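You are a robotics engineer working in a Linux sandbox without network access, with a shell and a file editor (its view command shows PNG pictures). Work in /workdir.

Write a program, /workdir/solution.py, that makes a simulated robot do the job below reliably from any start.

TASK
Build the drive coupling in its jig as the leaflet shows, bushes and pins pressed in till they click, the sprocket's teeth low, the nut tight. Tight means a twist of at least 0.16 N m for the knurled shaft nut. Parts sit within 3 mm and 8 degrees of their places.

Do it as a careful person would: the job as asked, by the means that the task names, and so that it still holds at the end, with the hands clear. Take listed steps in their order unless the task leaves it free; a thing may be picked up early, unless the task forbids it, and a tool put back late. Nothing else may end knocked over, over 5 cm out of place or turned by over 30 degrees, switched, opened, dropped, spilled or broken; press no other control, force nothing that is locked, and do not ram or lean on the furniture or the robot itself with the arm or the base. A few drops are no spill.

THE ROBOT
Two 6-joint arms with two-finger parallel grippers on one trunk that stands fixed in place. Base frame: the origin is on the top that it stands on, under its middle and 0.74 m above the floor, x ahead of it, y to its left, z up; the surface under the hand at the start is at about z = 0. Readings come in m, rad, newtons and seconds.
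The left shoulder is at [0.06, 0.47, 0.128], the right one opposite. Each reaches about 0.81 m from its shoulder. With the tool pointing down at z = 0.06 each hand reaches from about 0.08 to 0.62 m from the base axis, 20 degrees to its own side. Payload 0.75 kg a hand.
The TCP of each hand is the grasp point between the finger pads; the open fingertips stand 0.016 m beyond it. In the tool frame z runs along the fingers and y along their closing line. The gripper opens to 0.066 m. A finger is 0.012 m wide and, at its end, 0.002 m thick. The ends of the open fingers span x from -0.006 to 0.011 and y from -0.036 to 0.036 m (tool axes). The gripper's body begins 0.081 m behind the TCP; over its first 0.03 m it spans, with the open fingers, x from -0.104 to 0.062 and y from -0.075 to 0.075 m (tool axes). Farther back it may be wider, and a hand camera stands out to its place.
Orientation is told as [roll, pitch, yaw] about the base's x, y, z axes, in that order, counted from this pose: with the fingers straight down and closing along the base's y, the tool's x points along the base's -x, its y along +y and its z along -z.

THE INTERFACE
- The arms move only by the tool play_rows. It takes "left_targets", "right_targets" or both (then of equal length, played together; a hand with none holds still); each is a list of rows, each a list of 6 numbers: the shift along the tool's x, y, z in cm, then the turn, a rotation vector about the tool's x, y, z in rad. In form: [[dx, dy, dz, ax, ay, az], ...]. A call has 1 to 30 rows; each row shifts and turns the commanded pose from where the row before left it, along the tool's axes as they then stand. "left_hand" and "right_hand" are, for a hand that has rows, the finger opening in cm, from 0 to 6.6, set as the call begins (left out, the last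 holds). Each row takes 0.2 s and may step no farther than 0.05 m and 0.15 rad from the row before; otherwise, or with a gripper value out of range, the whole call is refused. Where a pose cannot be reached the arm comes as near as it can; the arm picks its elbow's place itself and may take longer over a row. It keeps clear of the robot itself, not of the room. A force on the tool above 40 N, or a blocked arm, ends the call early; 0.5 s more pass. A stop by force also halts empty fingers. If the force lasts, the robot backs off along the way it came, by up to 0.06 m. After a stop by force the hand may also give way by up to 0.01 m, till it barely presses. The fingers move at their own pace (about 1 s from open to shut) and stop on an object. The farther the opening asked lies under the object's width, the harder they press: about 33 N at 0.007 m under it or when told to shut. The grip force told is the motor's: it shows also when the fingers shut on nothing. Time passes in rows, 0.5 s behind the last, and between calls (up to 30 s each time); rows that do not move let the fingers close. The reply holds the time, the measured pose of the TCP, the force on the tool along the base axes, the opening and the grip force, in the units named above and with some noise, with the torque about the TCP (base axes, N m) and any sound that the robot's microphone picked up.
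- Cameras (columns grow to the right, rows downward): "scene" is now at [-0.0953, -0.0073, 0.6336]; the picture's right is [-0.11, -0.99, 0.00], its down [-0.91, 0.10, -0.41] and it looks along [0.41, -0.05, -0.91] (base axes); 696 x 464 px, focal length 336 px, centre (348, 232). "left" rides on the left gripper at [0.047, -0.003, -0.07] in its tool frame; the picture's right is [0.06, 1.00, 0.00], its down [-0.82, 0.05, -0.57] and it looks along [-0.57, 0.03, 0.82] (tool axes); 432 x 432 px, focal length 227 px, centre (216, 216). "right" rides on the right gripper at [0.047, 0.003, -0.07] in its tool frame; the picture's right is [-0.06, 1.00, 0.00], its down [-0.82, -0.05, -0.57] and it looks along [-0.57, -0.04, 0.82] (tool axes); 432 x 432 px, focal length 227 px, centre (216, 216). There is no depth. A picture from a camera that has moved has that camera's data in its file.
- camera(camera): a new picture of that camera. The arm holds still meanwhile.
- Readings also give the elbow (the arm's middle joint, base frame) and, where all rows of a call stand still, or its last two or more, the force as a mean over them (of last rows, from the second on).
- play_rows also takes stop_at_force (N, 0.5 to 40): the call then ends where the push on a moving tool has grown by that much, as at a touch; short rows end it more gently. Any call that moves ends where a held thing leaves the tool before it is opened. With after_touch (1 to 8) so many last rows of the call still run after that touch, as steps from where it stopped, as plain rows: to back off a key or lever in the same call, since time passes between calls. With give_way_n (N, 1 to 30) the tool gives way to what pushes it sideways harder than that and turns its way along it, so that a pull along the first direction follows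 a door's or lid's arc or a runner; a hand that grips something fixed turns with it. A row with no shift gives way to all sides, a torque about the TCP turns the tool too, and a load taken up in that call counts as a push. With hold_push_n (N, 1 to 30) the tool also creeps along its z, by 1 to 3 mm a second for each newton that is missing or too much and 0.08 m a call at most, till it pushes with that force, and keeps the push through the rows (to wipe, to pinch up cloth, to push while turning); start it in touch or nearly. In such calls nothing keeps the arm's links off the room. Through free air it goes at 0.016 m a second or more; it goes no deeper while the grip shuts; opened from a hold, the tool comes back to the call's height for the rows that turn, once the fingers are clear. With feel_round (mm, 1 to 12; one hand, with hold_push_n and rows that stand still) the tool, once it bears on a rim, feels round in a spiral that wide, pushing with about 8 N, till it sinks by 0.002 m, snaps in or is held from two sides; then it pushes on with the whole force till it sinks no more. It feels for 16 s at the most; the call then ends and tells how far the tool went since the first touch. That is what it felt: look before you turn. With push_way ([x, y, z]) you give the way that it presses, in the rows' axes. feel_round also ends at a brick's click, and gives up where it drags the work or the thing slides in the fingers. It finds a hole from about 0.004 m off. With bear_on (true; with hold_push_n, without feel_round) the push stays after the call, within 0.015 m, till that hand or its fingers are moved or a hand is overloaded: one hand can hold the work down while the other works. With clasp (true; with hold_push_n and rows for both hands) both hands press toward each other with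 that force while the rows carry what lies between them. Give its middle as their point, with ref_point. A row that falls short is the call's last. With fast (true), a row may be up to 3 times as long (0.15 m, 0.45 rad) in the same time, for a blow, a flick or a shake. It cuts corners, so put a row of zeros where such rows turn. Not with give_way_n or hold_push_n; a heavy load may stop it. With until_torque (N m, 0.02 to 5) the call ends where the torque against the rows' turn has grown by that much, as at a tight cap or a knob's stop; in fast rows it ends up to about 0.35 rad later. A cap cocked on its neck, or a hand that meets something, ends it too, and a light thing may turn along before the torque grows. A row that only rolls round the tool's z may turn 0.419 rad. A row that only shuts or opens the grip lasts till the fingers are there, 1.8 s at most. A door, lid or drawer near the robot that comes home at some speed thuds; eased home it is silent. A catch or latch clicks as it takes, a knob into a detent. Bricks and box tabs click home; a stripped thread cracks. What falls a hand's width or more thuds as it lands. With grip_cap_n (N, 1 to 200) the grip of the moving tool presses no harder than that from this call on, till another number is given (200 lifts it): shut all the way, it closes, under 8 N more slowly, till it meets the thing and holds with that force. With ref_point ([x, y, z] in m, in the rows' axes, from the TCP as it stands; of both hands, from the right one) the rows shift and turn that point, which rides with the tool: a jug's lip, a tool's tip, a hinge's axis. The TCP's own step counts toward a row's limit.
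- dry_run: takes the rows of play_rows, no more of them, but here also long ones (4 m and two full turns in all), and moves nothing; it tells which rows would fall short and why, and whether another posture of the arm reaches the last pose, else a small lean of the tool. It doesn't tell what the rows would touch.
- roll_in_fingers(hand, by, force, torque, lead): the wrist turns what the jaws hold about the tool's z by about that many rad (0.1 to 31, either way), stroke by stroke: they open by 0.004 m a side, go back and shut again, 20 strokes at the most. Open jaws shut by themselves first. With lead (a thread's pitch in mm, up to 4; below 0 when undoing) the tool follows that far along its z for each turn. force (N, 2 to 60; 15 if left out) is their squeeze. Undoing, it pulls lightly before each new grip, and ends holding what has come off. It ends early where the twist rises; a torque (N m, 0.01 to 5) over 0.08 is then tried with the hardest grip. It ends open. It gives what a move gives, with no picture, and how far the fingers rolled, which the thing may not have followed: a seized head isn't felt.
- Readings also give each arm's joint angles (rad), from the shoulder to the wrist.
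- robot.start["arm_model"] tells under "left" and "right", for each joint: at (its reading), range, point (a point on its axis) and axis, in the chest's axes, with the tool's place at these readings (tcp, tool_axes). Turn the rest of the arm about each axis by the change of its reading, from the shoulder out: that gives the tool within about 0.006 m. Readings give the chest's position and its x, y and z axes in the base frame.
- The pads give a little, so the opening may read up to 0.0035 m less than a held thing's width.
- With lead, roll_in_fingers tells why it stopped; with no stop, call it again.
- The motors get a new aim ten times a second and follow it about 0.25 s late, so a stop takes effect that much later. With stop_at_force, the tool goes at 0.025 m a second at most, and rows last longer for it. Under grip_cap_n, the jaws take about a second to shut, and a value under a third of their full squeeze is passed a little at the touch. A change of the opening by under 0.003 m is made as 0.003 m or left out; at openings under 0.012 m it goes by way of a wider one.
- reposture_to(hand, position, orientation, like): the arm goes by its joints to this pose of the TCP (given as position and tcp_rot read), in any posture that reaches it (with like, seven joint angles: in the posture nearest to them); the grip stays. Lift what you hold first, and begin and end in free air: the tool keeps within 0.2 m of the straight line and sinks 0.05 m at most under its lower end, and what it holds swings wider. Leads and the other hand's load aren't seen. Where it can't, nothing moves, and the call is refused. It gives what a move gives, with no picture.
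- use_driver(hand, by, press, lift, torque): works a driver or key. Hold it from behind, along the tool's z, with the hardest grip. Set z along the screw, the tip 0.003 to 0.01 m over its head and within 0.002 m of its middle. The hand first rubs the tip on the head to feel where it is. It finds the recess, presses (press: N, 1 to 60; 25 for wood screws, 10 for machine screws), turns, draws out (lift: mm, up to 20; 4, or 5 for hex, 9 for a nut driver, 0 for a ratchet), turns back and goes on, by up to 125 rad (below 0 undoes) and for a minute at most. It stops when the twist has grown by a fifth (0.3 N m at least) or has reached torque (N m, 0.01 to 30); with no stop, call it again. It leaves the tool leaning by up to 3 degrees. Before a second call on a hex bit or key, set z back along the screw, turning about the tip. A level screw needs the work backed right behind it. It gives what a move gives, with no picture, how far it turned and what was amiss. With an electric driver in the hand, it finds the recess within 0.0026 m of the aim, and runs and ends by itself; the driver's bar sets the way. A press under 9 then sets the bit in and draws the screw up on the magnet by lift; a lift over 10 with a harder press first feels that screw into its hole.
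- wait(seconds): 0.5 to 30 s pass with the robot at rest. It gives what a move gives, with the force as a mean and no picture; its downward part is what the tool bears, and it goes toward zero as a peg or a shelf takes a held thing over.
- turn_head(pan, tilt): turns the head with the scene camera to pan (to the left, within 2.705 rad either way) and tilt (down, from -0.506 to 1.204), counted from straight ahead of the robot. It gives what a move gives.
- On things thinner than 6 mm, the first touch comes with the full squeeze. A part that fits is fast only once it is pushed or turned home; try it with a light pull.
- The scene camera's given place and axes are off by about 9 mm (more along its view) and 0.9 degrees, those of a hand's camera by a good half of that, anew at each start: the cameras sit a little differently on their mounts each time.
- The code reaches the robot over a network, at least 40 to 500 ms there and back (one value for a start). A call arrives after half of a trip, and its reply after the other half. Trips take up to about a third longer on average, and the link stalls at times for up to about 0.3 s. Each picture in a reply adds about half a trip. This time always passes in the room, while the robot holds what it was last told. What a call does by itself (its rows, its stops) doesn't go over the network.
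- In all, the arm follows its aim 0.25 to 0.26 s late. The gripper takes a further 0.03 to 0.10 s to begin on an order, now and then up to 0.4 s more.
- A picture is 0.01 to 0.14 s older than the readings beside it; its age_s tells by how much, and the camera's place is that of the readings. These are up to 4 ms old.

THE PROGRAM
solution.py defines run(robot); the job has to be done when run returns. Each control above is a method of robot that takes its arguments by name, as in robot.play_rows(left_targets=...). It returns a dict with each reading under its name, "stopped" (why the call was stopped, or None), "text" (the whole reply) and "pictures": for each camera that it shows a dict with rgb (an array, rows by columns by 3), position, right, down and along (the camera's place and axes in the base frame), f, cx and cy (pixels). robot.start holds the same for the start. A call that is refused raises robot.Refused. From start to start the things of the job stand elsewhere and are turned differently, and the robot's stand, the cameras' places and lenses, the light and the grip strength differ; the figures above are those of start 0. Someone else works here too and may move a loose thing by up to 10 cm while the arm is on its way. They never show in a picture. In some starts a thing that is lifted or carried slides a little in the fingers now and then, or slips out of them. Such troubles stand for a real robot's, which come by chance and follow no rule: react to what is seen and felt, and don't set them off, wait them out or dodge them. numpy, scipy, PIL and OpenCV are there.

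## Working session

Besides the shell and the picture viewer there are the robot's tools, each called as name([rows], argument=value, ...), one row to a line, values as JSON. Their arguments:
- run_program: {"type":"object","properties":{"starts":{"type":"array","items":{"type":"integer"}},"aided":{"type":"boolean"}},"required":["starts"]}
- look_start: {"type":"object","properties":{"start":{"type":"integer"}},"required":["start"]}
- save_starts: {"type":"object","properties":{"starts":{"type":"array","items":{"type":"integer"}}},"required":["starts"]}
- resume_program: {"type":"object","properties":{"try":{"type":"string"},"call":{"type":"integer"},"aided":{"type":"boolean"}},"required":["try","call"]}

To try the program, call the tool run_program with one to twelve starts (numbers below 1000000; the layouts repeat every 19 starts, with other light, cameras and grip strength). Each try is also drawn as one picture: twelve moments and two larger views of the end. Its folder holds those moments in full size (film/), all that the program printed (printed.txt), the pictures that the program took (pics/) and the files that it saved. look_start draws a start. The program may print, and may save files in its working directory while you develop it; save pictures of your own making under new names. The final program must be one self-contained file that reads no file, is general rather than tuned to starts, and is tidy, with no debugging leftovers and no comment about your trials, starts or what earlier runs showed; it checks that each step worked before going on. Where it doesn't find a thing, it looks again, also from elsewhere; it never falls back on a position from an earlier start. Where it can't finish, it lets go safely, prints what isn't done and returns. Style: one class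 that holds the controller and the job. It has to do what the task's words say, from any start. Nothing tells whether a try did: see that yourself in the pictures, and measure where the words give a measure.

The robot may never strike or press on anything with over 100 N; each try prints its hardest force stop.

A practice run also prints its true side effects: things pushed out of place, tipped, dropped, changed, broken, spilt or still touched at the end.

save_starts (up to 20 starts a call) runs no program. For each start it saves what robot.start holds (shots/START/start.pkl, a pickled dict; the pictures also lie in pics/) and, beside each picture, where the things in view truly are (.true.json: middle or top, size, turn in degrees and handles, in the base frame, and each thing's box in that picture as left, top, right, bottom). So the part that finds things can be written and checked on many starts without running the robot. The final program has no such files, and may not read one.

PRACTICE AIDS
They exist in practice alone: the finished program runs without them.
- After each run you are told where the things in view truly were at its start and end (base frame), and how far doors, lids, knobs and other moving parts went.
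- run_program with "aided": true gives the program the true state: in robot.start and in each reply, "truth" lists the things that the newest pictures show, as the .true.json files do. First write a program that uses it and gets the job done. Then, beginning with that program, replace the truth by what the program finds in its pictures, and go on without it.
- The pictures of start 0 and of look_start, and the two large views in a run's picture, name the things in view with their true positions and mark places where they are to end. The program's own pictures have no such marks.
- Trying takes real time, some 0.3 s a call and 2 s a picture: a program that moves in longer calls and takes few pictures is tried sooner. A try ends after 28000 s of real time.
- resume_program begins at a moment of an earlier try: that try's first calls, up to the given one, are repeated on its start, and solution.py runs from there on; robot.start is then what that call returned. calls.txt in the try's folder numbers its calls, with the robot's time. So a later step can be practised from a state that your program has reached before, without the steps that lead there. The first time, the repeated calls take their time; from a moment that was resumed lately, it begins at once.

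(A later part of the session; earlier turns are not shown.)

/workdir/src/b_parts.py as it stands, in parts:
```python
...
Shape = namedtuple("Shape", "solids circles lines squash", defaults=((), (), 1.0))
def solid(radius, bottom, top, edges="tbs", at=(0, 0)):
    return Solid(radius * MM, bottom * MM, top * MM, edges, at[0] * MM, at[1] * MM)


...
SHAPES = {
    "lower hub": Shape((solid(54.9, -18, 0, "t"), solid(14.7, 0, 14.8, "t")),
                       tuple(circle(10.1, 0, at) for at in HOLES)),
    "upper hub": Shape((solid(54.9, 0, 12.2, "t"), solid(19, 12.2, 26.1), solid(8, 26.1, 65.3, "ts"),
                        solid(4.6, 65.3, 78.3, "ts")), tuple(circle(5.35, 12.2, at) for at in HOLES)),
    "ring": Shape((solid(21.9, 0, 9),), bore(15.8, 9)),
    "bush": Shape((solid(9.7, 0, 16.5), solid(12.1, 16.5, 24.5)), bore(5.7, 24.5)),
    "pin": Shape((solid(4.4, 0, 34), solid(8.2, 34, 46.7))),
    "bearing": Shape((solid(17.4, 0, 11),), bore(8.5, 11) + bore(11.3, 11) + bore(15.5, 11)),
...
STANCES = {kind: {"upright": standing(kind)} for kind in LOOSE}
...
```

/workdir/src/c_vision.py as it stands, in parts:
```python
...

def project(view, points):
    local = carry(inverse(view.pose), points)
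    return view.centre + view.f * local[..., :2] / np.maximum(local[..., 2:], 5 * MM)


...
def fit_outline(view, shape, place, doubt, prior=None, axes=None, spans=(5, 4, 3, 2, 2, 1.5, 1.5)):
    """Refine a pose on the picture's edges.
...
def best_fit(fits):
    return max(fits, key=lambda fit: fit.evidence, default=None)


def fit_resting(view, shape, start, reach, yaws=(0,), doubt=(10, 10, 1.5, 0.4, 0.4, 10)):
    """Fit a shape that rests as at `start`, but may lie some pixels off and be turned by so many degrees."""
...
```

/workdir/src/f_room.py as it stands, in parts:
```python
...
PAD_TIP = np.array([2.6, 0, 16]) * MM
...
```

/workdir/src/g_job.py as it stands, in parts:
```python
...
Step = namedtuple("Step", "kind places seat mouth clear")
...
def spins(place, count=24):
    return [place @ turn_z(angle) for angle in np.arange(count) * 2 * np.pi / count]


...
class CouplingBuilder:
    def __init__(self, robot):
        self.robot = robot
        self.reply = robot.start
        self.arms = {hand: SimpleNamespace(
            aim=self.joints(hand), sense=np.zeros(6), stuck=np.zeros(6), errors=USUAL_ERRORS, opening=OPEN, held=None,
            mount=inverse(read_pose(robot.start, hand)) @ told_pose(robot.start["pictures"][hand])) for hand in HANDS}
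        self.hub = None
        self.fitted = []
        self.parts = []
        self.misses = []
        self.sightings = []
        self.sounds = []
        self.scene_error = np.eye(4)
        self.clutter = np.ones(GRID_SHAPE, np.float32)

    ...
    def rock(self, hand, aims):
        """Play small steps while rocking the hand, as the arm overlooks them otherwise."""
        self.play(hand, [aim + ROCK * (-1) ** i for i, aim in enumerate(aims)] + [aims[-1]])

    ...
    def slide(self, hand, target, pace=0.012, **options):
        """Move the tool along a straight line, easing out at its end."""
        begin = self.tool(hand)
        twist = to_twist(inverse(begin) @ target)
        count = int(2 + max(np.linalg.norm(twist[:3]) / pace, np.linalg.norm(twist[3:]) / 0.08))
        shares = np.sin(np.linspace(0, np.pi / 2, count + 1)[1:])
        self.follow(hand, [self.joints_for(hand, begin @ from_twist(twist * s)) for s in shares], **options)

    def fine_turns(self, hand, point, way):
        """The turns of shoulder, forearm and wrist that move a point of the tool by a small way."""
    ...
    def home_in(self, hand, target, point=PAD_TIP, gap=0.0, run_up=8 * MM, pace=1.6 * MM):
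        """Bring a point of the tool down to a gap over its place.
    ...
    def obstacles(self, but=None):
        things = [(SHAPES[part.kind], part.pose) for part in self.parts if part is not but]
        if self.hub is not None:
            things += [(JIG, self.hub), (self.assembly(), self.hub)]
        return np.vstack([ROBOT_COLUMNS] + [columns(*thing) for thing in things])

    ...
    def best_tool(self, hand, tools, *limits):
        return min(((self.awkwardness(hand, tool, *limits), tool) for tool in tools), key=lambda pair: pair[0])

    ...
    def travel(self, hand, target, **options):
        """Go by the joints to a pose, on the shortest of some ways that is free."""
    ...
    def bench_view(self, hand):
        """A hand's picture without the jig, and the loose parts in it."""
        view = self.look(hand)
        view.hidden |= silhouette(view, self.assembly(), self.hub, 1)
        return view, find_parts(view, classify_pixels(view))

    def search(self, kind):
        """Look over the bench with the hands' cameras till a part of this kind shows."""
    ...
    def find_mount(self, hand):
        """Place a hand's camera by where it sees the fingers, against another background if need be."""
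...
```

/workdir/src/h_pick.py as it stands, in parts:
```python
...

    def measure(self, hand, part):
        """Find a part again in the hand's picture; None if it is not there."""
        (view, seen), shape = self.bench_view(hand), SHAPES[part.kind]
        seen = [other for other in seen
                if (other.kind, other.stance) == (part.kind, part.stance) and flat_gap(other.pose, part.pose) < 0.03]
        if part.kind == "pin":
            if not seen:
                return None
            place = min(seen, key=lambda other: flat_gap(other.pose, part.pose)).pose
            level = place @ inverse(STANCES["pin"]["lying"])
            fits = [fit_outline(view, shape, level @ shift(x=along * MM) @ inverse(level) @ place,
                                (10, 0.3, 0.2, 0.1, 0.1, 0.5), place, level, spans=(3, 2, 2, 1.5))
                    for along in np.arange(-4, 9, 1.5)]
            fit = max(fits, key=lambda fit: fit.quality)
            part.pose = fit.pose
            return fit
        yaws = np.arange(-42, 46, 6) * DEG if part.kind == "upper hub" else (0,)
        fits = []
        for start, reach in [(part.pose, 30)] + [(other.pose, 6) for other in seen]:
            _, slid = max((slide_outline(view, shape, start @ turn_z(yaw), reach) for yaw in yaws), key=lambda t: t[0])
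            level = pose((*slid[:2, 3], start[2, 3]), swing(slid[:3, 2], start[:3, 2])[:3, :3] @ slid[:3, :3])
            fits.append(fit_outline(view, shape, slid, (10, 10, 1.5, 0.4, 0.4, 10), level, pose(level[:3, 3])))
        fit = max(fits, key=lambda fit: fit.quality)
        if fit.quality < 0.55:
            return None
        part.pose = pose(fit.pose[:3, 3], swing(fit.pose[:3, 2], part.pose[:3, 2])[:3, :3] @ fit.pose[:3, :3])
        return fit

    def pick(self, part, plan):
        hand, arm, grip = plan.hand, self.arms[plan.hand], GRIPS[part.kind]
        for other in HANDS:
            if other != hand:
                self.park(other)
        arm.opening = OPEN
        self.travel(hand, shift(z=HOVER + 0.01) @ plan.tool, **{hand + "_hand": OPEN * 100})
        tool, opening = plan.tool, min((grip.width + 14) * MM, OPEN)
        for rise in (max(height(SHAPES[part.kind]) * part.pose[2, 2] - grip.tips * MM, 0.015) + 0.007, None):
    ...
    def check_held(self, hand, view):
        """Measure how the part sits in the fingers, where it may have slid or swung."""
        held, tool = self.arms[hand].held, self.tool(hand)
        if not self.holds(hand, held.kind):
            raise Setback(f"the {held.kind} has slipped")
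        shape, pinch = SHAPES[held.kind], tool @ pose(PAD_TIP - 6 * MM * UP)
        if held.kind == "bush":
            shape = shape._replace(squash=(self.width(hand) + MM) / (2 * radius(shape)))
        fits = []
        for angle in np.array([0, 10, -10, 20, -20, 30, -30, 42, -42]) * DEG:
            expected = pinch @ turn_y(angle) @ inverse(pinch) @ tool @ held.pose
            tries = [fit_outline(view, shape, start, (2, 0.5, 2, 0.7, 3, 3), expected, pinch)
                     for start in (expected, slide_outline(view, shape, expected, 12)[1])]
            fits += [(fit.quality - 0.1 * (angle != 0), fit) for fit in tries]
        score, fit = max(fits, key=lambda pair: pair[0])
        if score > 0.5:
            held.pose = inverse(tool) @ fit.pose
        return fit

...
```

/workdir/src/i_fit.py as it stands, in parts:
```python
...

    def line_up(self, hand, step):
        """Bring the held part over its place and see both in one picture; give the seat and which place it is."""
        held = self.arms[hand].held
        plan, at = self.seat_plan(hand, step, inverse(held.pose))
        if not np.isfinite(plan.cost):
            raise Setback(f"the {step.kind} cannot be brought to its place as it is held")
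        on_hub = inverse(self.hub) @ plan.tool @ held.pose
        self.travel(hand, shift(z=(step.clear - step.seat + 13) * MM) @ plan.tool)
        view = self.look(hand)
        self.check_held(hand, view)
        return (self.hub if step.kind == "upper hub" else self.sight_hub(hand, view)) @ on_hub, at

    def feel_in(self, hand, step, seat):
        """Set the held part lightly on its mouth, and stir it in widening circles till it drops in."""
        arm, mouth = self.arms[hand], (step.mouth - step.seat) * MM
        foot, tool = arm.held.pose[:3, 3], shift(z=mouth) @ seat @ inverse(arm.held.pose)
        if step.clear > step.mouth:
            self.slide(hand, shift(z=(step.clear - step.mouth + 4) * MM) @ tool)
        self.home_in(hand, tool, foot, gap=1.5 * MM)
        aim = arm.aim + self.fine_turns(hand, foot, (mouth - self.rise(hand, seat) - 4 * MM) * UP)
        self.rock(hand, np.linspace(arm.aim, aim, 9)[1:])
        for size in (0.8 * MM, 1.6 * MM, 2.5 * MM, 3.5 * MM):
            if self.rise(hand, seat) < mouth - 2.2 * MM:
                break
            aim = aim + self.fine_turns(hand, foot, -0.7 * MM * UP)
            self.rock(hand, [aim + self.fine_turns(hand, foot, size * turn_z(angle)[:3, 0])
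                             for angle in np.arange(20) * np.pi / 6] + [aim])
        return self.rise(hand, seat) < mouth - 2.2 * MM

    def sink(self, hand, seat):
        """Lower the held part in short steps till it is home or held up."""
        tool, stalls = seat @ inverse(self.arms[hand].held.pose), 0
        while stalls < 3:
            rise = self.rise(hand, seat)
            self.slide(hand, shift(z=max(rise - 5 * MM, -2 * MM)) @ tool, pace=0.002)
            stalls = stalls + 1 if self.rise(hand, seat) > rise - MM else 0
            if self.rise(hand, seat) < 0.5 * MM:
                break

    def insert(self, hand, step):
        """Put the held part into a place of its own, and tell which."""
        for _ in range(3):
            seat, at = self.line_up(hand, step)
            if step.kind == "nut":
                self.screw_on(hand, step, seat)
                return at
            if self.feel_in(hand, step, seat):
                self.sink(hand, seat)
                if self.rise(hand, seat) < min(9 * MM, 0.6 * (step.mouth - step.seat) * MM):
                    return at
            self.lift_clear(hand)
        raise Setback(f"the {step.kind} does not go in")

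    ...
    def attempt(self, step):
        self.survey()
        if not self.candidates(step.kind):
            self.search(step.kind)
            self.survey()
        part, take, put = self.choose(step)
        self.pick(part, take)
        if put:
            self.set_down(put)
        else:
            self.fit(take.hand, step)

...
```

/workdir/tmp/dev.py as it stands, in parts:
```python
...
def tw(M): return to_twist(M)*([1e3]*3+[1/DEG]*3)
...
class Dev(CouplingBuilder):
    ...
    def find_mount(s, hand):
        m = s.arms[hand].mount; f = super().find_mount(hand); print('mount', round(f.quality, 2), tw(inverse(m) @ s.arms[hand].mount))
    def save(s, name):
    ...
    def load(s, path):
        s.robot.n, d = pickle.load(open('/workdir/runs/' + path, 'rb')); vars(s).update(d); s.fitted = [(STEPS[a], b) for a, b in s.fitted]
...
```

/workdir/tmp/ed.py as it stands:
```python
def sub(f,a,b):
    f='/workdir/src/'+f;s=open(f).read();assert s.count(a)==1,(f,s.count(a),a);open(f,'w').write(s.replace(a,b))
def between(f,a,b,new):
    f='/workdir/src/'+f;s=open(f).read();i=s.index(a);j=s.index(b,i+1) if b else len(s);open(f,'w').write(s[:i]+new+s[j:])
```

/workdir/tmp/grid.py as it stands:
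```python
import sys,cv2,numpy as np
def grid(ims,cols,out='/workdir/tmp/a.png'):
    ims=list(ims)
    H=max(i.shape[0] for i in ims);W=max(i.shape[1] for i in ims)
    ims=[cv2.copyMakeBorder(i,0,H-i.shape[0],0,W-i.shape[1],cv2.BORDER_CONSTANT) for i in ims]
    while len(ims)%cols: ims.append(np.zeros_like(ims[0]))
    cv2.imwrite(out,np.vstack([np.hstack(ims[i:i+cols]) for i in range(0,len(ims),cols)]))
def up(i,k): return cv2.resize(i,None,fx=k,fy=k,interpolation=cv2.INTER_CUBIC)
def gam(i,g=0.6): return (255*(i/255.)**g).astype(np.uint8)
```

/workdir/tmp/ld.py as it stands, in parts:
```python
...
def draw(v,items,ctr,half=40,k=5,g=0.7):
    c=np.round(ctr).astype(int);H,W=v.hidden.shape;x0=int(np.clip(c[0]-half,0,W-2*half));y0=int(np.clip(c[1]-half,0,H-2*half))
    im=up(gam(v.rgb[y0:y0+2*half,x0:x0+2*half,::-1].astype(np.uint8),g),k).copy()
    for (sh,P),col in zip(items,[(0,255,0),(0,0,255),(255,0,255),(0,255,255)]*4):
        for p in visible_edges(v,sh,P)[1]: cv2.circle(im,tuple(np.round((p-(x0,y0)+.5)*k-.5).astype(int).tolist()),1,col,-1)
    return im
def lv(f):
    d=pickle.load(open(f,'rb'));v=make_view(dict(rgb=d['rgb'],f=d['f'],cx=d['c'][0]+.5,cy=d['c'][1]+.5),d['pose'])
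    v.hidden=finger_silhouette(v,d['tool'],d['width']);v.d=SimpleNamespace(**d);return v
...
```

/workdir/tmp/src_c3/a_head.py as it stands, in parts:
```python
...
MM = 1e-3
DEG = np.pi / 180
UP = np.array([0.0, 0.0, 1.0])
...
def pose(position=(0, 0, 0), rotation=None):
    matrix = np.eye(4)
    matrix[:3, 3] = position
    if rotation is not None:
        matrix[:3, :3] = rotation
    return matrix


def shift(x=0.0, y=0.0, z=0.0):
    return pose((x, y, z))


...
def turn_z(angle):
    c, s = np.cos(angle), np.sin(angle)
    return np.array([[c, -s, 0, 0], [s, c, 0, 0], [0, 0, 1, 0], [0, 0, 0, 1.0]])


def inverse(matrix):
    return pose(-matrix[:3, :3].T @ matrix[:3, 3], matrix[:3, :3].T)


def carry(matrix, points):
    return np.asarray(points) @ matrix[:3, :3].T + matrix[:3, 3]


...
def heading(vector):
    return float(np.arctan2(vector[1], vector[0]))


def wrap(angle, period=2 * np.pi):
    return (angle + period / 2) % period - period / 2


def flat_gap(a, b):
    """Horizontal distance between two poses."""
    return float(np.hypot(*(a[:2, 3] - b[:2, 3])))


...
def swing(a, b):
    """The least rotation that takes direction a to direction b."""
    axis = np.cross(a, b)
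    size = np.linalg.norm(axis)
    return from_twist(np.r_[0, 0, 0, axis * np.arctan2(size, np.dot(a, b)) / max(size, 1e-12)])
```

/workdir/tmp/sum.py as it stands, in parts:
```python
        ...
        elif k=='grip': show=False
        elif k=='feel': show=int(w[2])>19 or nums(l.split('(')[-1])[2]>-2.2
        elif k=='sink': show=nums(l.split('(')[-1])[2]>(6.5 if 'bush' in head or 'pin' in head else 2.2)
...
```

View /workdir/tmp/a.png

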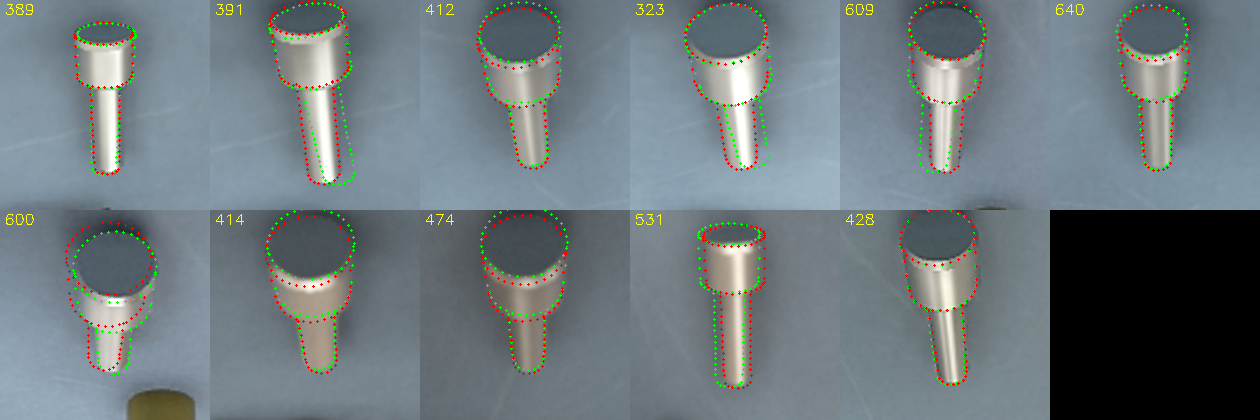

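```bash
cd /workdir && cat > tmp/w5.py <<'E'
exec(open('/workdir/tmp/ld.py').read())
import copy
rng=np.random.default_rng(0);D=[]
def pin(view,start,sh):
    fit=fit_resting(view,sh,start,30,range(-16,17,4),(3,3,.3,.1,.1,3))
    level=pose(fit.pose[:3,3])@turn_z(heading(fit.pose[:3,2]))
    return best_fit(fit_outline(view,sh,level@shift(x=a*MM)@inverse(level)@fit.pose,(10,.5,.2,.1,.1,1),fit.pose,level,spans=(3,2,2,1.5)) for a in np.arange(-9,10,1.5))
for run in sorted(glob.glob('runs/02[24]_*')):
    FT=pickle.load(open(run+'/fits.pkl','rb'))
    for m,P in [(m,P) for m,nm,k,P in FT if nm=='measure' and k=='pin']:
        v=lv(run+'/v/%04d.pkl'%m);tip=carry(v.d.tool,PAD_TIP);t=min((t for t in v.d.truth if 'drive pin' in t['name']),key=lambda t:np.hypot(*(t['centre']-tip)[:2]))
        if t['centre'][2]<.02: D.append((v,P,t))
print(t)
def chroma(v,k,g):
    v=copy.copy(v);rgb=cv2.GaussianBlur(v.rgb,(0,0),.7);w=(rgb[...,0]-rgb[...,2])/(rgb[...,0]+rgb[...,2]+6)
    v.gx=np.dstack([v.gx*g,k*cv2.Sobel(w,cv2.CV_32F,1,0)/8]);v.gy=np.dstack([v.gy*g,k*cv2.Sobel(w,cv2.CV_32F,0,1)/8]);return v
S=[SHAPES['pin'],Shape((solid(4.4,0,34),solid(8.2,34,45.6,'bs'),solid(7.5,45.6,47,'t'))),Shape((solid(3.7,0,1,'b'),solid(4.5,1,34,'s'),solid(8.3,34,45.6,'bs'),solid(7.5,45.6,47,'t')))]
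for si,k,g in ((0,0,1),(0,3,.4),(1,0,1),(1,3,.4),(1,4,.2),(2,3,.4)):
    sh=S[si];R=[]
    for v,P,t in D:
        v=chroma(v,k,g);mid=carry(P,(0,0,.02335));r=[]
        for i in range(2):
            st=shift(*(mid[:2]+rng.uniform(-.008,.008,2)))@turn_z(heading(P[:3,2])+rng.uniform(-.17,.17))@STANCES['pin']['lying']
            f=pin(v,st,sh);lvl=pose(mid)@turn_z(heading(P[:3,2]));r.append([*carry(inverse(lvl),carry(f.pose,(0,0,.04)))[:2]*1e3-(16.6,0),wrap(heading(f.pose[:3,2])-heading(P[:3,2]))/DEG,f.quality])
        R.append(r)
    R=np.array(R);d=abs(R[:,0]-R[:,1]);print(si,k,g,'mean',R.mean((0,1)),'sd',R.std((0,1)),'rep90',np.percentile(d,90,0)[:3],'max',d.max(0)[:3],'qmin %.2f'%R[...,3].min())
E
time python3 tmp/w5.py
```

```text
{'name': 'drive pin', 'centre': [0.237, -0.305, 0.007], 'size': [0.017, 0.017, 0.047], 'yaw': -170.0, 'tilt': 84, 'foot_top_z': [-0.005, 0.02]}
0 0 1 mean [ 0.1  -0.2  -0.2   0.56] sd [0.52 0.48 2.35 0.09] rep90 [0.19 0.31 3.52] max [1.15 1.56 7.98] qmin 0.37
0 3 0.4 mean [ 0.16 -0.21 -0.59  0.63] sd [0.68 0.37 0.97 0.07] rep90 [0.26 0.14 0.51] max [3.87 1.1  2.25] qmin 0.41
1 0 1 mean [-0.06 -0.19 -0.57  0.65] sd [0.41 0.31 1.77 0.09] rep90 [0.02 0.07 0.25] max [0.06 0.68 5.66] qmin 0.49
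1 3 0.4 mean [ 0.22 -0.2  -0.61  0.72] sd [0.48 0.28 0.91 0.09] rep90 [0.05 0.08 0.3 ] max [0.35 0.38 1.64] qmin 0.45
1 4 0.2 mean [ 0.26 -0.22 -0.65  0.71] sd [0.5  0.29 0.9  0.09] rep90 [0.07 0.05 0.18] max [0.16 0.11 0.42] qmin 0.46
2 3 0.4 mean [ 0.18 -0.22 -0.64  0.73] sd [0.48 0.29 0.95 0.1 ] rep90 [0.04 0.04 0.26] max [0.06 0.16 0.59] qmin 0.42
real	1m41.397s
user	1m36.488s
sys	0m11.025s
```

```bash
cd /workdir && cat > tmp/e1.py <<'E'
exec(open('/workdir/tmp/ed.py').read())
sub('b_parts.py','"pin": Shape((solid(4.4, 0, 34), solid(8.2, 34, 46.7))),','"pin": Shape((solid(4.4, 0, 34), solid(8.2, 34, 45.6, "bs"), solid(7.5, 45.6, 47, "t"))),')
sub('c_vision.py','''def project(view''','''def heed_tint(view):
    """Let edges count more by warmth than by light, so that highlights on steel do not pass for them."""
    red, _, blue = np.moveaxis(cv2.GaussianBlur(view.rgb, (0, 0), 0.7), -1, 0)
    warmth = (red - blue) / (red + blue + 6)
    view.gx = np.dstack([0.3 * view.gx, 0.45 * cv2.Sobel(warmth, cv2.CV_32F, 1, 0)])
    view.gy = np.dstack([0.3 * view.gy, 0.45 * cv2.Sobel(warmth, cv2.CV_32F, 0, 1)])


def project(view''')
between('h_pick.py','    def measure','    def pick','''    def measure(self, hand, part):
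        """Find a part again in the hand's picture; None if it is not there."""
        (view, seen), shape = self.bench_view(hand), SHAPES[part.kind]
        starts = [(part.pose, 30)] + [(other.pose, 6) for other in seen if flat_gap(other.pose, part.pose) < 0.03
                                      and (other.kind, other.stance) == (part.kind, part.stance)]
        if part.stance == "lying":
            heed_tint(view)
            place = best_fit(fit_resting(view, shape, start, reach, range(-16, 17, 4), (3, 3, 0.3, 0.1, 0.1, 3))
                             for start, reach in starts).pose
            level = pose(place[:3, 3]) @ turn_z(heading(place[:3, 2]))
            fit = best_fit(fit_outline(view, shape, pose(along * MM * level[:3, 0]) @ place,
                                       (10, 0.5, 0.2, 0.1, 0.1, 1), place, level, spans=(3, 2, 2, 1.5))
                           for along in np.arange(-9, 10, 1.5))
        else:
            yaws = range(-42, 46, 6) if part.kind == "upper hub" else (0,)
            fit = best_fit(fit_resting(view, shape, start, reach, yaws) for start, reach in starts)
        if fit.quality < (0.4 if part.stance == "lying" else 0.5):
            return None
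        upright = fit.pose[:3, 2] if part.stance == "lying" else part.pose[:3, 2]
        part.pose = pose(fit.pose[:3, 3], swing(fit.pose[:3, 2], upright)[:3, :3] @ fit.pose[:3, :3])
        return fit

''')
sub('h_pick.py','''            fits += [(fit.quality - 0.1 * (angle != 0), fit) for fit in tries]
        score, fit = max(fits, key=lambda pair: pair[0])
        if score > 0.5:
''','''            fits += [fit._replace(evidence=fit.evidence * (0.75 if angle else 1)) for fit in tries]
        fit = best_fit(fits)
        if fit.quality > 0.5:
''')
sub('i_fit.py','''        self.travel(hand, shift(z=(step.clear - step.seat + 13) * MM) @ plan.tool)
''','''        above = shift(z=(step.clear - step.seat + 13) * MM) @ plan.tool
        if step.kind == "pin":
            above = self.beside_hub(hand, above)
        self.travel(hand, above)
''')
sub('i_fit.py','''    def line_up(self''','''    def beside_hub(self, hand, tool):
        """A pose near this one where the held pin does not melt into the bright hub in the picture."""
        held = self.arms[hand].held
        for way in (0.035, 0.05, 0.065):
            tools = [pose(way * spun[:3, 0]) @ tool for spun in spins(np.eye(4))]
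            tools = [moved for moved in tools if flat_gap(moved @ held.pose, self.hub) > 0.071]
            cost, best = self.best_tool(hand, tools, self.width(hand), self.obstacles(), 0.005)
            if cost < 4:
                return best
        return tool

    def line_up(self''')
sub('i_fit.py','''        if step.clear > step.mouth:
            self.slide(hand, shift(z=(step.clear - step.mouth + 4) * MM) @ tool)
''','''        self.slide(hand, shift(z=max(step.clear - step.mouth + 4, 10) * MM) @ tool)
''')
sub('i_fit.py','''        return self.rise(hand, seat) < mouth - 2.2 * MM
''','''        if self.rise(hand, seat) > mouth - 2.2 * MM:
            return False
        self.rock(hand, np.linspace(aim, aim + self.fine_turns(hand, foot, -2.5 * MM * UP), 5)[1:])
        return True
''')
between('i_fit.py','    def sink','    def insert','''    def sink(self, hand, seat):
        """Lower the held part in short steps till it is held up; tell how far it stays from home."""
        held, stalls = self.arms[hand].held, 0
        rise = self.rise(hand, seat)
        while stalls < 3 and rise > 0.5 * MM:
            self.slide(hand, shift(z=max(rise - 5 * MM, -2 * MM)) @ seat @ inverse(held.pose), pace=0.002)
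            if flat_gap(self.tool(hand) @ held.pose, seat) > 3.5 * MM:
                return np.inf
            before, rise = rise, self.rise(hand, seat)
            stalls = stalls + 1 if rise > before - MM else 0
        return rise

''')
sub('i_fit.py','''            if self.feel_in(hand, step, seat):
                self.sink(hand, seat)
                if self.rise(hand, seat) < min(9 * MM, 0.6 * (step.mouth - step.seat) * MM):
                    return at
''','''            if self.feel_in(hand, step, seat) and self.sink(hand, seat) < min(9, 0.6 * (step.mouth - step.seat)) * MM:
                return at
''')
sub('i_fit.py','''            self.search(step.kind)
''','''            self.searches += 1
            if self.searches > 3: raise RuntimeError('searches')
            self.search(step.kind)
''')
sub('g_job.py','''        self.misses = []
''','''        self.misses = []
        self.searches = 0
''')
E
python3 tmp/e1.py; sed -i 's/^def _find_mount.*//' tmp/dev.py; python3 - <<'E'
s=open('/workdir/tmp/dev.py').read()
s=s.replace("m = s.arms[hand].mount; f = super().find_mount(hand); print('mount', round(f.quality, 2), tw(inverse(m) @ s.arms[hand].mount))","m = s.arms[hand].mount; n = s.robot.n; super().find_mount(hand); print('mount', 2 / (s.robot.n - n), tw(inverse(m) @ s.arms[hand].mount))")
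open('/workdir/tmp/dev.py','w').write(s)
E
cat > tmp/w6.py <<'E'
exec(open('/workdir/tmp/ld.py').read())
# replay check_held and measure on saved views
class B(CouplingBuilder):
    def __init__(s,v): s.v=v;s.arms={v.d.hand:SimpleNamespace(held=v.d.held and SimpleNamespace(**v.d.held))};s.hub=v.d.hub;s.fitted=[(Step(*a),b) for a,b in v.d.fitted]
    def tool(s,h): return s.v.d.tool
    def width(s,h): return s.v.d.width
    def look(s,h): return s.v
rng=np.random.default_rng(0);ims=[];Q={}
for run in sorted(glob.glob('runs/024_*')):
    for m,nm,k,P in pickle.load(open(run+'/fits.pkl','rb')):
        if nm not in('held','measure'): continue
        v=lv(run+'/v/%04d.pkl'%m);b=B(v)
        if nm=='held': f=b.check_held(v.d.hand,v);new=f.pose
        else:
            st='lying' if k=='pin' else 'upright';part=SimpleNamespace(kind=k,stance=st,pose=shift(*rng.uniform(-.006,.006,2))@P);f=b.measure(v.d.hand,part);new=part.pose
        d=(new-P)[:3,3]*1e3;Q.setdefault((nm,k),[]).append(f.quality if f else 0)
        if f is None or np.abs(d).max()>1.8:
            print(run[5:],m,nm,k,f and round(f.quality,2),d);im=draw(v,[(SHAPES[k],new),(SHAPES[k],P)],project(v,carry(P,(0,0,.02))),70,1.5);cv2.putText(im,str(m),(4,14),0,.5,(0,255,255),1);ims.append(im)
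for k,q in Q.items(): print(k,len(q),np.percentile(q,[0,50]))
grid(ims[:18],6)
E
python3 tmp/w6.py
```

```text
024_start0 332 held pin 0.68 [ 2.11 -2.57  0.96]
024_start0 334 held pin 0.82 [3.59 2.78 1.46]
024_start0 353 held pin 0.82 [-18.16  -8.25  -4.87]
024_start0 371 held pin 0.72 [ 18.69 -11.7   10.29]
024_start0 487 measure pin 0.74 [1.91 0.19 0.03]
024_start0 519 held pin 0.85 [ 3.52 -1.64  1.78]
024_start2 296 held bush 0.76 [-5.39 -3.39 -1.41]
024_start2 428 held pin 0.88 [ 0.19 -0.26  2.12]
024_start2 581 held pin 0.86 [15.84 13.03 -2.66]
024_start5 326 held pin 0.8 [-3.29 -1.68  1.46]
024_start5 328 held pin 0.83 [ 2.01 -0.36  2.13]
024_start5 450 held pin 0.75 [1.92 1.85 1.17]
('measure', 'ring') 24 [0.91 0.97]
('held', 'ring') 6 [0.73 0.82]
('measure', 'bush') 26 [0.78 0.87]
('held', 'bush') 28 [0.45 0.69]
('measure', 'upper hub') 6 [0.88 0.88]
('held', 'upper hub') 6 [0.74 0.77]
('measure', 'pin') 31 [0.46 0.7 ]
('held', 'pin') 27 [0.59 0.8 ]
```

View /workdir/tmp/a.png

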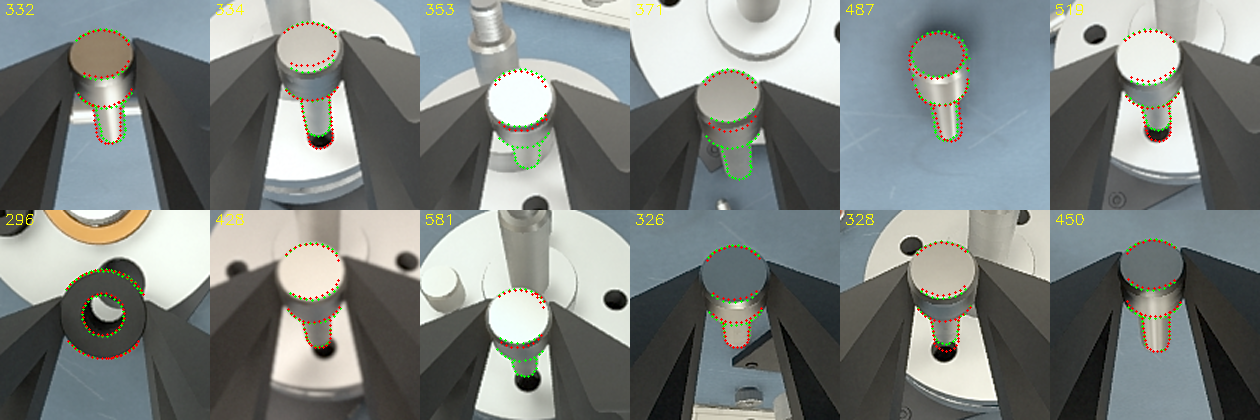

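```bash
cd /workdir && cat > tmp/e1.py <<'E'
exec(open('/workdir/tmp/ed.py').read())
between('i_fit.py','    def feel_in','    def sink','''    def feel_in(self, hand, step, seat):
        """Lower the held part lightly into its mouth; where it is held up, stir it in widening circles."""
        arm, mouth = self.arms[hand], (step.mouth - step.seat) * MM
        foot, tool = arm.held.pose[:3, 3], shift(z=mouth) @ seat @ inverse(arm.held.pose)
        depth = min(0.6 * mouth, 6 * MM)
        self.slide(hand, shift(z=max(step.clear - step.mouth + 4, 11) * MM) @ tool)
        self.home_in(hand, shift(z=-depth / 2) @ tool, foot, gap=depth / 2 + 2.5 * MM, run_up=7 * MM)
        aim, asked, circles = arm.aim, self.rise(hand, seat), [0.8 * MM, 1.6 * MM, 2.5 * MM, 3.5 * MM]
        while self.rise(hand, seat) > mouth - depth:
            lag = self.rise(hand, seat) - asked
            drop = 3.7 * MM - max(lag, 0) if lag < 2.5 * MM else 0.7 * MM
            aim, asked = aim + self.fine_turns(hand, foot, -drop * UP), asked - drop
            if lag < 2.5 * MM:
                self.rock(hand, np.linspace(arm.aim, aim, 7)[1:])
            elif circles:
                size = circles.pop(0)
                self.rock(hand, [aim + self.fine_turns(hand, foot, size * turn_z(angle)[:3, 0])
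                                 for angle in np.arange(20) * np.pi / 6] + [aim])
            else:
                return False
        return True

''')
sub('h_pick.py','(2, 0.5, 2, 0.7, 3, 3), expected','(1.5, 0.5, 1, 0.7, 3, 3), expected')
E
python3 tmp/e1.py; sed -i "s/show=int(w\[2\])>19 or nums(l.split('(')\[-1\])\[2\]>-2.2/show=int(w[2])>19 or nums(l.split('(')[-1])[2]>-3.5/" tmp/sum.py; ./mk.sh tmp/x6.py
```

```text
(no output)
```

run_program(starts=[3,5], aided=true)

```text
start 3: the program ran to its end; ended at 3545 s after 1505 calls; force stops 0; side effects: dc pin1 is still touched; picture: runs/025_start3/film.png
truly, at the start (base frame, m): bronze thrust ring middle [0.111, 0.197, 0.005], turned -108.0 degrees; upper coupling hub middle [0.332, 0.152, 0.039], turned 71.0 degrees; ball bearing middle [0.343, -0.187, 0.006], turned 82.0 degrees; brass distance collar middle [0.395, 0.038, 0.007], turned 166.0 degrees; chain sprocket middle [0.292, -0.444, 0.008], turned -24.0 degrees; rubber bush middle [0.212, -0.039, 0.012], turned 53.0 degrees; drive pin middle [0.335, -0.333, 0.007], turned -86.0 degrees; rubber bush middle [0.448, 0.008, 0.012], turned 88.0 degrees; drive pin middle [0.509, -0.305, 0.007], turned 38.0 degrees; rubber bush middle [0.216, 0.255, 0.012], turned 4.0 degrees; drive pin middle [0.255, -0.309, 0.007], turned 63.0 degrees; rubber bush middle [0.437, 0.207, 0.012], turned 65.0 degrees; drive pin middle [0.556, -0.381, 0.007], turned -5.0 degrees; knurled shaft nut middle [0.473, -0.09, 0.008], turned 108.0 degrees; lower coupling hub middle [0.36, -0.05, 0.043], turned -90.0 degrees; pin block middle [0.44, -0.29, 0.015], turned -90.0 degrees
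truly, at the end (base frame, m): upper coupling hub middle [0.36, -0.051, 0.106], turned -103.0 degrees; ball bearing middle [0.343, -0.187, 0.006], turned 82.0 degrees; brass distance collar middle [0.395, 0.038, 0.007], turned 166.0 degrees; chain sprocket middle [0.292, -0.444, 0.008], turned -24.0 degrees; drive pin middle [0.392, -0.03, 0.069], turned 56.0 degrees; rubber bush middle [0.381, -0.082, 0.054], turned 136.0 degrees; drive pin middle [0.393, -0.069, 0.125], turned -118.0 degrees; drive pin middle [0.34, -0.018, 0.069], turned 126.0 degrees; drive pin middle [0.328, -0.071, 0.069], turned -167.0 degrees; knurled shaft nut middle [0.473, -0.09, 0.008], turned 108.0 degrees; lower coupling hub middle [0.36, -0.05, 0.043], turned -102.0 degrees; leaflet middle [0.616, -0.052, 0.133], turned -88.0 degrees; pin block middle [0.44, -0.29, 0.015], turned -90.0 degrees; parts bin middle [0.64, 0.47, 0.063], turned -92.0 degrees

start 5: the program ran to its end; ended at 1991 s after 967 calls; force stops 0; side effects: none; picture: runs/025_start5/film.png
truly, at the start (base frame, m): bronze thrust ring middle [0.104, 0.239, 0.005], turned -45.0 degrees; upper coupling hub middle [0.322, 0.255, 0.039], turned -55.0 degrees; ball bearing middle [0.436, 0.081, 0.006], turned -171.0 degrees; brass distance collar middle [0.412, -0.111, 0.007], turned -173.0 degrees; chain sprocket middle [0.166, -0.259, 0.008], turned -111.0 degrees; rubber bush middle [0.217, 0.028, 0.012], turned -60.0 degrees; drive pin middle [0.205, -0.147, 0.007], turned -34.0 degrees; rubber bush middle [0.23, 0.137, 0.012], turned 87.0 degrees; drive pin middle [0.237, -0.305, 0.007], turned -170.0 degrees; rubber bush middle [0.176, 0.356, 0.012], turned 163.0 degrees; drive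 pin middle [0.489, -0.322, 0.007], turned -79.0 degrees; rubber bush middle [0.119, 0.326, 0.012], turned -69.0 degrees; drive pin middle [0.274, -0.246, 0.007], turned -48.0 degrees; knurled shaft nut middle [0.438, -0.011, 0.008], turned 83.0 degrees; lower coupling hub middle [0.31, 0.0, 0.043], turned -90.0 degrees; pin block middle [0.39, -0.24, 0.015], turned -90.0 degrees
truly, at the end (base frame, m): upper coupling hub middle [0.308, -0.003, 0.11], turned -113.0 degrees; ball bearing middle [0.309, -0.003, 0.103], turned 167.0 degrees; chain sprocket middle [0.308, -0.005, 0.13], turned 137.0 degrees; drive pin middle [0.275, -0.015, 0.07], turned 177.0 degrees; drive pin middle [0.296, 0.034, 0.075], turned 133.0 degrees; drive pin middle [0.345, 0.013, 0.075], turned -44.0 degrees; drive pin middle [0.324, -0.036, 0.071], turned -79.0 degrees; knurled shaft nut middle [0.307, -0.006, 0.147], turned -107.0 degrees; pin block middle [0.39, -0.24, 0.015], turned -90.0 degrees; parts bin middle [0.59, 0.52, 0.063], turned -92.0 degrees; ear defenders middle [0.61, -0.5, 0.041], turned -20.0 degrees
```

```bash
cd /workdir; python3 tmp/sum.py 025 170 | cut -c1-170 | head -150
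```

```text
===== 025_start3
## pin right cost 1.0 lean 30 [0.23 -0.28] ov 0.84 cpu 0.3
  measure 442 FAIL [0.23 -0.28]
  the pin is not where it was
## pin right cost 0.9 lean 0 [0.58 -0.41] ov 0.72 ('put', ([0.
  measure 449 q 0.65 [-14.5 -4. -0.1 -2.7]
## pin left cost 0.8 lean 30 [0.22 -0.13] ov 0.80 cpu 0.2
  hub 601 q 0.53 [-2.7 3.2 -2.5 -0.1 0.1 -0.5]
  inspect 601 q 0.35 rise None [-2.7 2.9 9.4 1.1 -0.2 0 ]
  SEARCH pin 603 640 [([0.51, -0.29])]
## pin right cost 5.9 lean 30 [0.51 -0.29] ov 0.80 cpu 3.1
  feel 673 13 (1.8 1.9 0.1 F3) (2.1 2.7 0.1 F3) (0.4 2.7 0.2 F4) (2.2 2.1 0.1 F4) w 0.0156 lean 0.6
  feel 689 13 (1.1 1.7 0.2 F2) (2.0 2.3 -0.2 F4) (1.7 2.6 -0.1 F5) (1.6 2.2 -0.2 F4) w 0.0156 lean 1.1
  feel 707 15 (1.9 2.1 0.3 F3) (2.2 2.8 0.6 F4) (1.6 2.8 0.5 F4) (2.1 2.7 0.7 F5) w 0.0156 lean 1.5
  the pin does not go in
  PUT BACK 709
## pin right cost 0.9 lean 30 [0.28 0.12] ov 0.86 cpu 0.1
  feel 750 14 (1.9 1.0 0.4 F3) (1.8 1.5 0.1 F2) (2.7 1.9 0.7 F4) (2.0 1.4 0.2 F3) w 0.0156 lean 1.3
  feel 766 13 (2.2 2.4 0.6 F4) (2.7 3.1 0.6 F5) (2.1 2.0 0.3 F3) (3.9 1.4 0.6 F5) w 0.0156 lean 1.0
  feel 781 12 (2.3 1.7 0.5 F4) (2.2 2.1 0.1 F5) (1.0 2.5 0.5 F2) (3.4 0.8 0.4 F4) w 0.0156 lean 0.9
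  the pin does not go in
  PUT BACK 783
## pin right cost 0.9 lean 30 [0.24 0.12] ov 0.79 cpu 0.1
  feel 823 13 (1.4 1.7 1.9 F6) (1.0 1.7 1.8 F4) (1.7 2.2 1.9 F5) (2.4 2.1 1.6 F6) w 0.0156 lean 0.7
  feel 840 14 (1.1 1.0 1.7 F3) (0.5 1.9 1.7 F2) (0.6 2.3 1.6 F5) (1.9 1.1 1.7 F6) w 0.0156 lean 0.7
  feel 856 13 (1.1 1.4 1.8 F5) (1.1 2.4 1.9 F4) (1.4 1.4 1.8 F5) (1.6 1.4 1.8 F3) w 0.0156 lean 0.6
  the pin does not go in
  PUT BACK 858
## pin right cost 0.9 lean 30 [0.28 0.12] ov 0.90 cpu 0.1
  feel 898 13 (1.2 1.4 1.7 F4) (1.9 2.1 1.6 F3) (2.1 2.9 1.7 F5) (1.6 2.9 1.7 F4) w 0.0156 lean 0.9
  feel 913 12 (0.3 2.0 1.7 F2) (-0.5 2.7 1.6 F4) (-0.0 2.7 1.5 F2) (-1.0 2.5 1.4 F5) w 0.0156 lean 0.5
  feel 928 12 (1.3 2.8 0.7 F4) (1.5 2.9 0.6 F3) (1.3 1.9 0.4 F4) (2.1 1.5 0.5 F5) w 0.0156 lean 0.5
  the pin does not go in
  PUT BACK 930
## pin right cost 0.9 lean 30 [0.34 0.11] ov 0.79 cpu 0.1
  feel 974 14 (1.3 2.1 1.6 F3) (0.7 1.8 1.6 F3) (0.4 2.2 1.7 F2) (1.6 2.1 1.7 F5) w 0.0156 lean 0.5
  feel 990 13 (1.6 1.6 1.4 F2) (2.5 1.5 1.7 F4) (2.7 1.9 1.7 F5) (2.2 1.5 1.7 F6) w 0.0156 lean 0.8
  feel 1008 15 (1.3 2.6 1.8 F2) (1.4 2.4 1.8 F6) (0.8 3.5 1.8 F6) (0.3 3.6 1.5 F7) w 0.0156 lean 0.7
  the pin does not go in
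  PUT BACK 1010
## pin right cost 0.9 lean 30 [0.28 0.12] ov 0.85 cpu 0.1
  feel 1050 12 (1.5 2.0 1.3 F4) (1.2 2.1 1.3 F4) (2.8 1.8 1.1 F5) (2.4 1.6 1.0 F4) w 0.0156 lean 0.6
  feel 1064 11 (2.5 1.5 1.7 F5) (2.2 1.5 1.5 F3) (2.9 0.9 1.5 F3) (2.4 1.9 1.5 F5) w 0.0156 lean 0.9
  feel 1080 13 (1.2 2.6 2.1 F5) (1.6 2.7 1.9 F2) (2.7 2.4 2.0 F6) (2.6 1.5 2.0 F5) w 0.0156 lean 0.6
  the pin does not go in
  PUT BACK 1082
## pin right cost 0.9 lean 30 [0.28 0.12] ov 0.83 cpu 0.1
  feel 1123 13 (1.4 2.1 1.9 F5) (1.6 2.6 1.9 F4) (1.5 2.6 1.7 F3) (1.7 2.6 1.8 F4) w 0.0156 lean 1.1
  feel 1139 13 (2.0 2.0 1.9 F5) (1.9 2.4 1.8 F6) (2.3 2.2 1.9 F5) (2.0 2.4 1.9 F5) w 0.0156 lean 0.9
  feel 1158 16 (2.0 1.2 1.2 F1) (1.6 2.2 1.6 F4) (1.5 1.9 1.6 F5) (2.1 1.8 1.5 F5) w 0.0156 lean 1.3
  the pin does not go in
  PUT BACK 1160
## pin right cost 0.9 lean 30 [0.34 0.11] ov 0.80 cpu 0.1
  feel 1198 13 (2.2 1.5 0.9 F5) (2.0 1.8 0.7 F6) (1.6 1.7 1.2 F5) (1.7 1.7 1.1 F4) w 0.0156 lean 1.0
  feel 1217 16 (0.9 3.0 1.6 F5) (1.2 3.0 1.3 F4) (0.6 2.5 1.1 F6) (1.0 2.6 1.1 F6) w 0.0156 lean 1.2
  feel 1232 12 (0.7 1.9 2.1 F5) (0.3 2.4 1.9 F5) (0.7 2.3 1.9 F3) (1.3 2.7 2.2 F4) w 0.0156 lean 1.2
  the pin does not go in
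  PUT BACK 1234
## pin right cost 0.8 lean 30 [0.24 0.12] ov 0.81 cpu 0.1
  feel 1277 16 (1.9 1.3 3.9 F6) (1.8 1.2 3.8 F9) (1.7 0.8 3.6 F6) (1.7 0.9 3.6 F8) w 0.0156 lean 2.7
  the hand is held up
  PUT BACK 1278
## pin right cost 0.9 lean 30 [0.28 0.13] ov 0.81 cpu 0.1
  feel 1321 13 (2.5 1.3 1.9 F4) (2.7 2.6 1.5 F2) (2.7 2.3 1.7 F6) (2.6 1.9 1.8 F5) w 0.0156 lean 1.1
  feel 1338 14 (1.7 1.9 1.4 F2) (2.0 2.8 1.5 F3) (2.0 2.3 1.6 F5) (1.9 2.0 1.6 F4) w 0.0156 lean 0.8
  feel 1355 14 (1.0 2.3 1.8 F4) (1.9 2.2 1.4 F4) (1.2 3.0 1.7 F4) (2.0 1.7 1.7 F5) w 0.0156 lean 1.0
  the pin does not go in
  PUT BACK 1357
## pin right cost 0.9 lean 30 [0.34 0.11] ov 0.76 cpu 0.1
  feel 1396 13 (2.2 2.0 0.1 F3) (2.7 1.9 0.1 F5) (2.8 2.0 -0.1 F4) (3.1 1.5 0.0 F5) w 0.0156 lean 0.6
  feel 1414 15 (2.8 1.4 1.8 F4) (2.8 2.3 1.9 F4) (2.4 1.4 1.8 F4) (3.4 1.2 1.8 F5) w 0.0156 lean 0.7
  feel 1429 12 (2.3 1.9 1.9 F3) (3.7 1.3 1.9 F4) (2.1 1.4 1.7 F5) (2.3 1.7 1.6 F4) w 0.0156 lean 1.0
  the pin does not go in
  PUT BACK 1431
## pin right cost 0.9 lean 30 [0.24 0.12] ov 0.80 cpu 0.1
  feel 1474 12 (2.6 2.4 1.5 F3) (4.1 2.3 1.7 F5) (4.1 2.3 1.7 F5) (2.5 2.2 1.6 F5) w 0.0156 lean 0.6
  feel 1491 14 (1.4 3.1 2.0 F5) (1.4 3.3 1.8 F3) (1.8 2.6 2.0 F3) (1.0 3.0 1.7 F5) w 0.0156 lean 0.8
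  feel 1504 10 (0.2 2.7 2.4 F4) (0.3 3.6 2.3 F1) (-0.0 3.8 2.3 F3) (-0.0 3.1 2.2 F3) w 0.0156 lean 0.7
  the pin does not go in
  Traceback (most recent call last):
  File "solution.py", line 1644, in run
  try: s.build()
  File "solution.py", line 1487, in build
  raise Setback(f"the {step.kind} is not fitted")
  <run_path>.Setback: the pin is not fitted
  last == 09 call 601
===== 025_start5
## pin right cost 2.2 lean 22 [0.48 -0.34] ov 0.81 cpu 3.8
  hub 539 q 1.00 [2.7 0.9 0 0 0 0.4]
## bearing left cost 1.5 lean 0 [0.45 0.08] ov 0.90 cpu 0.2
  SEARCH collar 628 662 [([0.42, -0.11])]
## sprocket right cost 0.2 lean 0 [0.17 -0.26] ov 0.91 cpu 0.2
  sink 744 4 (-0.6 0.6 2.6 F4) (-0.7 0.7 2.3 F11) (-0.7 0.7 2.3 F11) (-0.5 0.8 2.4 F2) w 0.031 lean 0.5
## nut left cost 1.3 lean 0 [0.16 0.02] ov 0.89 cpu 0.1
  set 800 roll -0.018 lag -0.000 tip [0.39 -1. 10.36] F [-4.8, 11.1, -1.2] T -0.04 w 0.0281 32.3
  true [([0.31, 0.0, 0.151], -98.0, 0)]
  fwd 802 roll -2.792 lag 0.008 tip [-0.19 -0.81 9.77] F [-0.6, -0.4, 6.2] T 0.14 w 0.0281 33.1
  true [([0.311, -0.001, 0.151], 104.0, 1)]
  true [([0.31, 0.0, 0.151], 104.0, 0)]
  fwd 823 roll -2.788 lag 0.012 tip [-0.4 -0.03 4.8 ] F [-4.4, 8.2, 1.1] T 0.18 w 0.0281 9.7
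  true [([0.31, 0.0, 0.149], 153.0, 0)]
  fwd 839 roll -2.787 lag 0.013 tip [-0.11 -0.61 5. ] F [-0.4, -0.7, 1.2] T 0.16 w 0.0281 9.6
  true [([0.31, 0.0, 0.148], -163.0, 0)]
  fwd 856 roll -2.791 lag 0.009 tip [-0.25 0.46 6.21] F [-3.2, 5.2, 0.0] T 0.15 w 0.0281 9.8
  true [([0.31, 0.0, 0.147], -118.0, 0)]
  fwd 876 roll -2.790 lag 0.010 tip [-0.37 -0.02 4.79] F [7.4, -14.2, 8.6] T 0.16 w 0.0284 9.5
  true [([0.31, 0.0, 0.146], -73.0, 0)]
  fwd 891 roll -2.790 lag 0.010 tip [0.28 -0.69 4.02] F [2.6, -4.8, 3.0] T 0.15 w 0.0281 9.8
  true [([0.31, 0.0, 0.144], -29.0, 0)]
  fwd 911 roll -2.789 lag 0.011 tip [-0.38 0.06 4.77] F [4.5, -8.1, 6.5] T 0.17 w 0.0284 9.2
  true [([0.31, 0.0, 0.143], 15.0, 0)]
  [931 play_rows] stopped in row 3 (left hand): the held thing left the tool; the commanded pose is now the measured one
  the left arm was stopped: stopped in row 3 (left hand): the held thing left the tool; the commanded pose is now the measured one
  fwd 932 roll -1.987 lag -0.000 tip [17.85 4.19 4.25] F [1.2, -1.5, -1.6] T -0.03 w 0.0 10.3
  true [([0.308, 0.001, 0.143], -105.0, 1)]
  [936 play_rows] heard: pop, pop, pop
  step12 938 roll 0.971 lag 0.011 tip [14.52 4.57 13.17] F [-5.2, 8.8, 1.7] T 0.09 w 0.0 26.1
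  step12 939 roll 0.925 lag 0.005 tip [14.83 4.59 12.76] F [1.9, -4.5, 7.9] T 0.08 w 0.0 25.3
  step12 940 roll 0.885 lag 0.005 tip [14.89 4.69 12.56] F [1.6, -2.8, 8.3] T 0.06 w 0.0 26.1
  step12 941 roll 0.845 lag 0.005 tip [15.58 5.28 12.37] F [-6.8, 9.6, -0.3] T 0.09 w 0.0 25.4
  true [([0.322, -0.012, 0.148], -108.0, 10)]
  step20 944 roll 0.812 lag 0.012 tip [16.1 5.39 12.16] F [-3.2, 5.2, 2.3] T 0.12 w 0.0 25.3
  step20 945 roll 0.768 lag 0.008 tip [16.39 5.46 12.37] F [-7.4, 13.4, -0.9] T 0.11 w 0.0 25.3
  step20 946 roll 0.727 lag 0.007 tip [16.46 6.76 12.05] F [-9.9, 17.6, -3.9] T 0.1 w 0.0 25.9
  step20 947 roll 0.690 lag 0.010 tip [16.68 6.66 11.94] F [-5.7, 9.4, 0.5] T 0.13 w 0.0 25.5
  true [([0.322, -0.012, 0.148], -108.0, 10)]
  step200 950 roll 0.646 lag 0.006 tip [17.22 6.12 11.95] F [-1.7, 2.3, 3.7] T 0.13 w 0.0 25.9
  step200 951 roll 0.607 lag 0.007 tip [17.7 6.2 11.86] F [-1.2, 1.4, 3.2] T 0.13 w 0.0 25.6
  step200 952 roll 0.570 lag 0.010 tip [18.44 5.77 11.86] F [4.2, -7.3, 8.4] T 0.09 w 0.0 25.9
  step200 953 roll 0.527 lag 0.007 tip [17.84 7.27 11.74] F [-9.2, 17.8, -4.0] T 0.11 w 0.0 25.3
  step200 954 roll 0.375 lag 0.005 tip [19.76 5.65 11.76] F [-5.6, 10.4, -2.3] T 0.12 w 0.0 25.5
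  step200 955 roll 0.228 lag 0.008 tip [18.98 5.45 10.46] F [-1.7, 2.9, -0.1] T 0.15 w 0.0 26.4
  step200 956 roll 0.075 lag 0.005 tip [19.09 4.81 9.27] F [-1.6, 1.7, 0.1] T 0.12 w 0.0 26.1
  step200 957 roll -0.067 lag 0.013 tip [19.41 4.81 9.26] F [-1.7, 3.2, -0.9] T 0.11 w 0.0 26.6
  step200 958 roll -0.222 lag 0.008 tip [19.82 5.02 9.45] F [0.9, -2.6, 1.9] T 0.11 w 0.0 25.7
  step200 959 roll -0.369 lag 0.011 tip [19.48 5.01 9.35] F [-1.9, 3.3, 0.0] T 0.13 w 0.0 25.7
  step200 960 roll -0.522 lag 0.008 tip [19.24 5.24 9.35] F [0.5, -2.1, 1.9] T 0.11 w 0.0 25.5
  step200 961 roll -0.670 lag 0.010 tip [18.58 5.76 8.85] F [-6.0, 9.5, -3.6] T 0.09 w 0.0 26.1
  true [([0.31, -0.006, 0.147], -107.0, 4)]
  hub 966 q 0.53 [-0.1 -1.3 1.7 0 -0.1 2.5]
  inspect 966 q 0.56 rise 6.7 [-0.4 -1.2 8.4 -0.4 -0.4 0 ]
  last == 14 call 966
```

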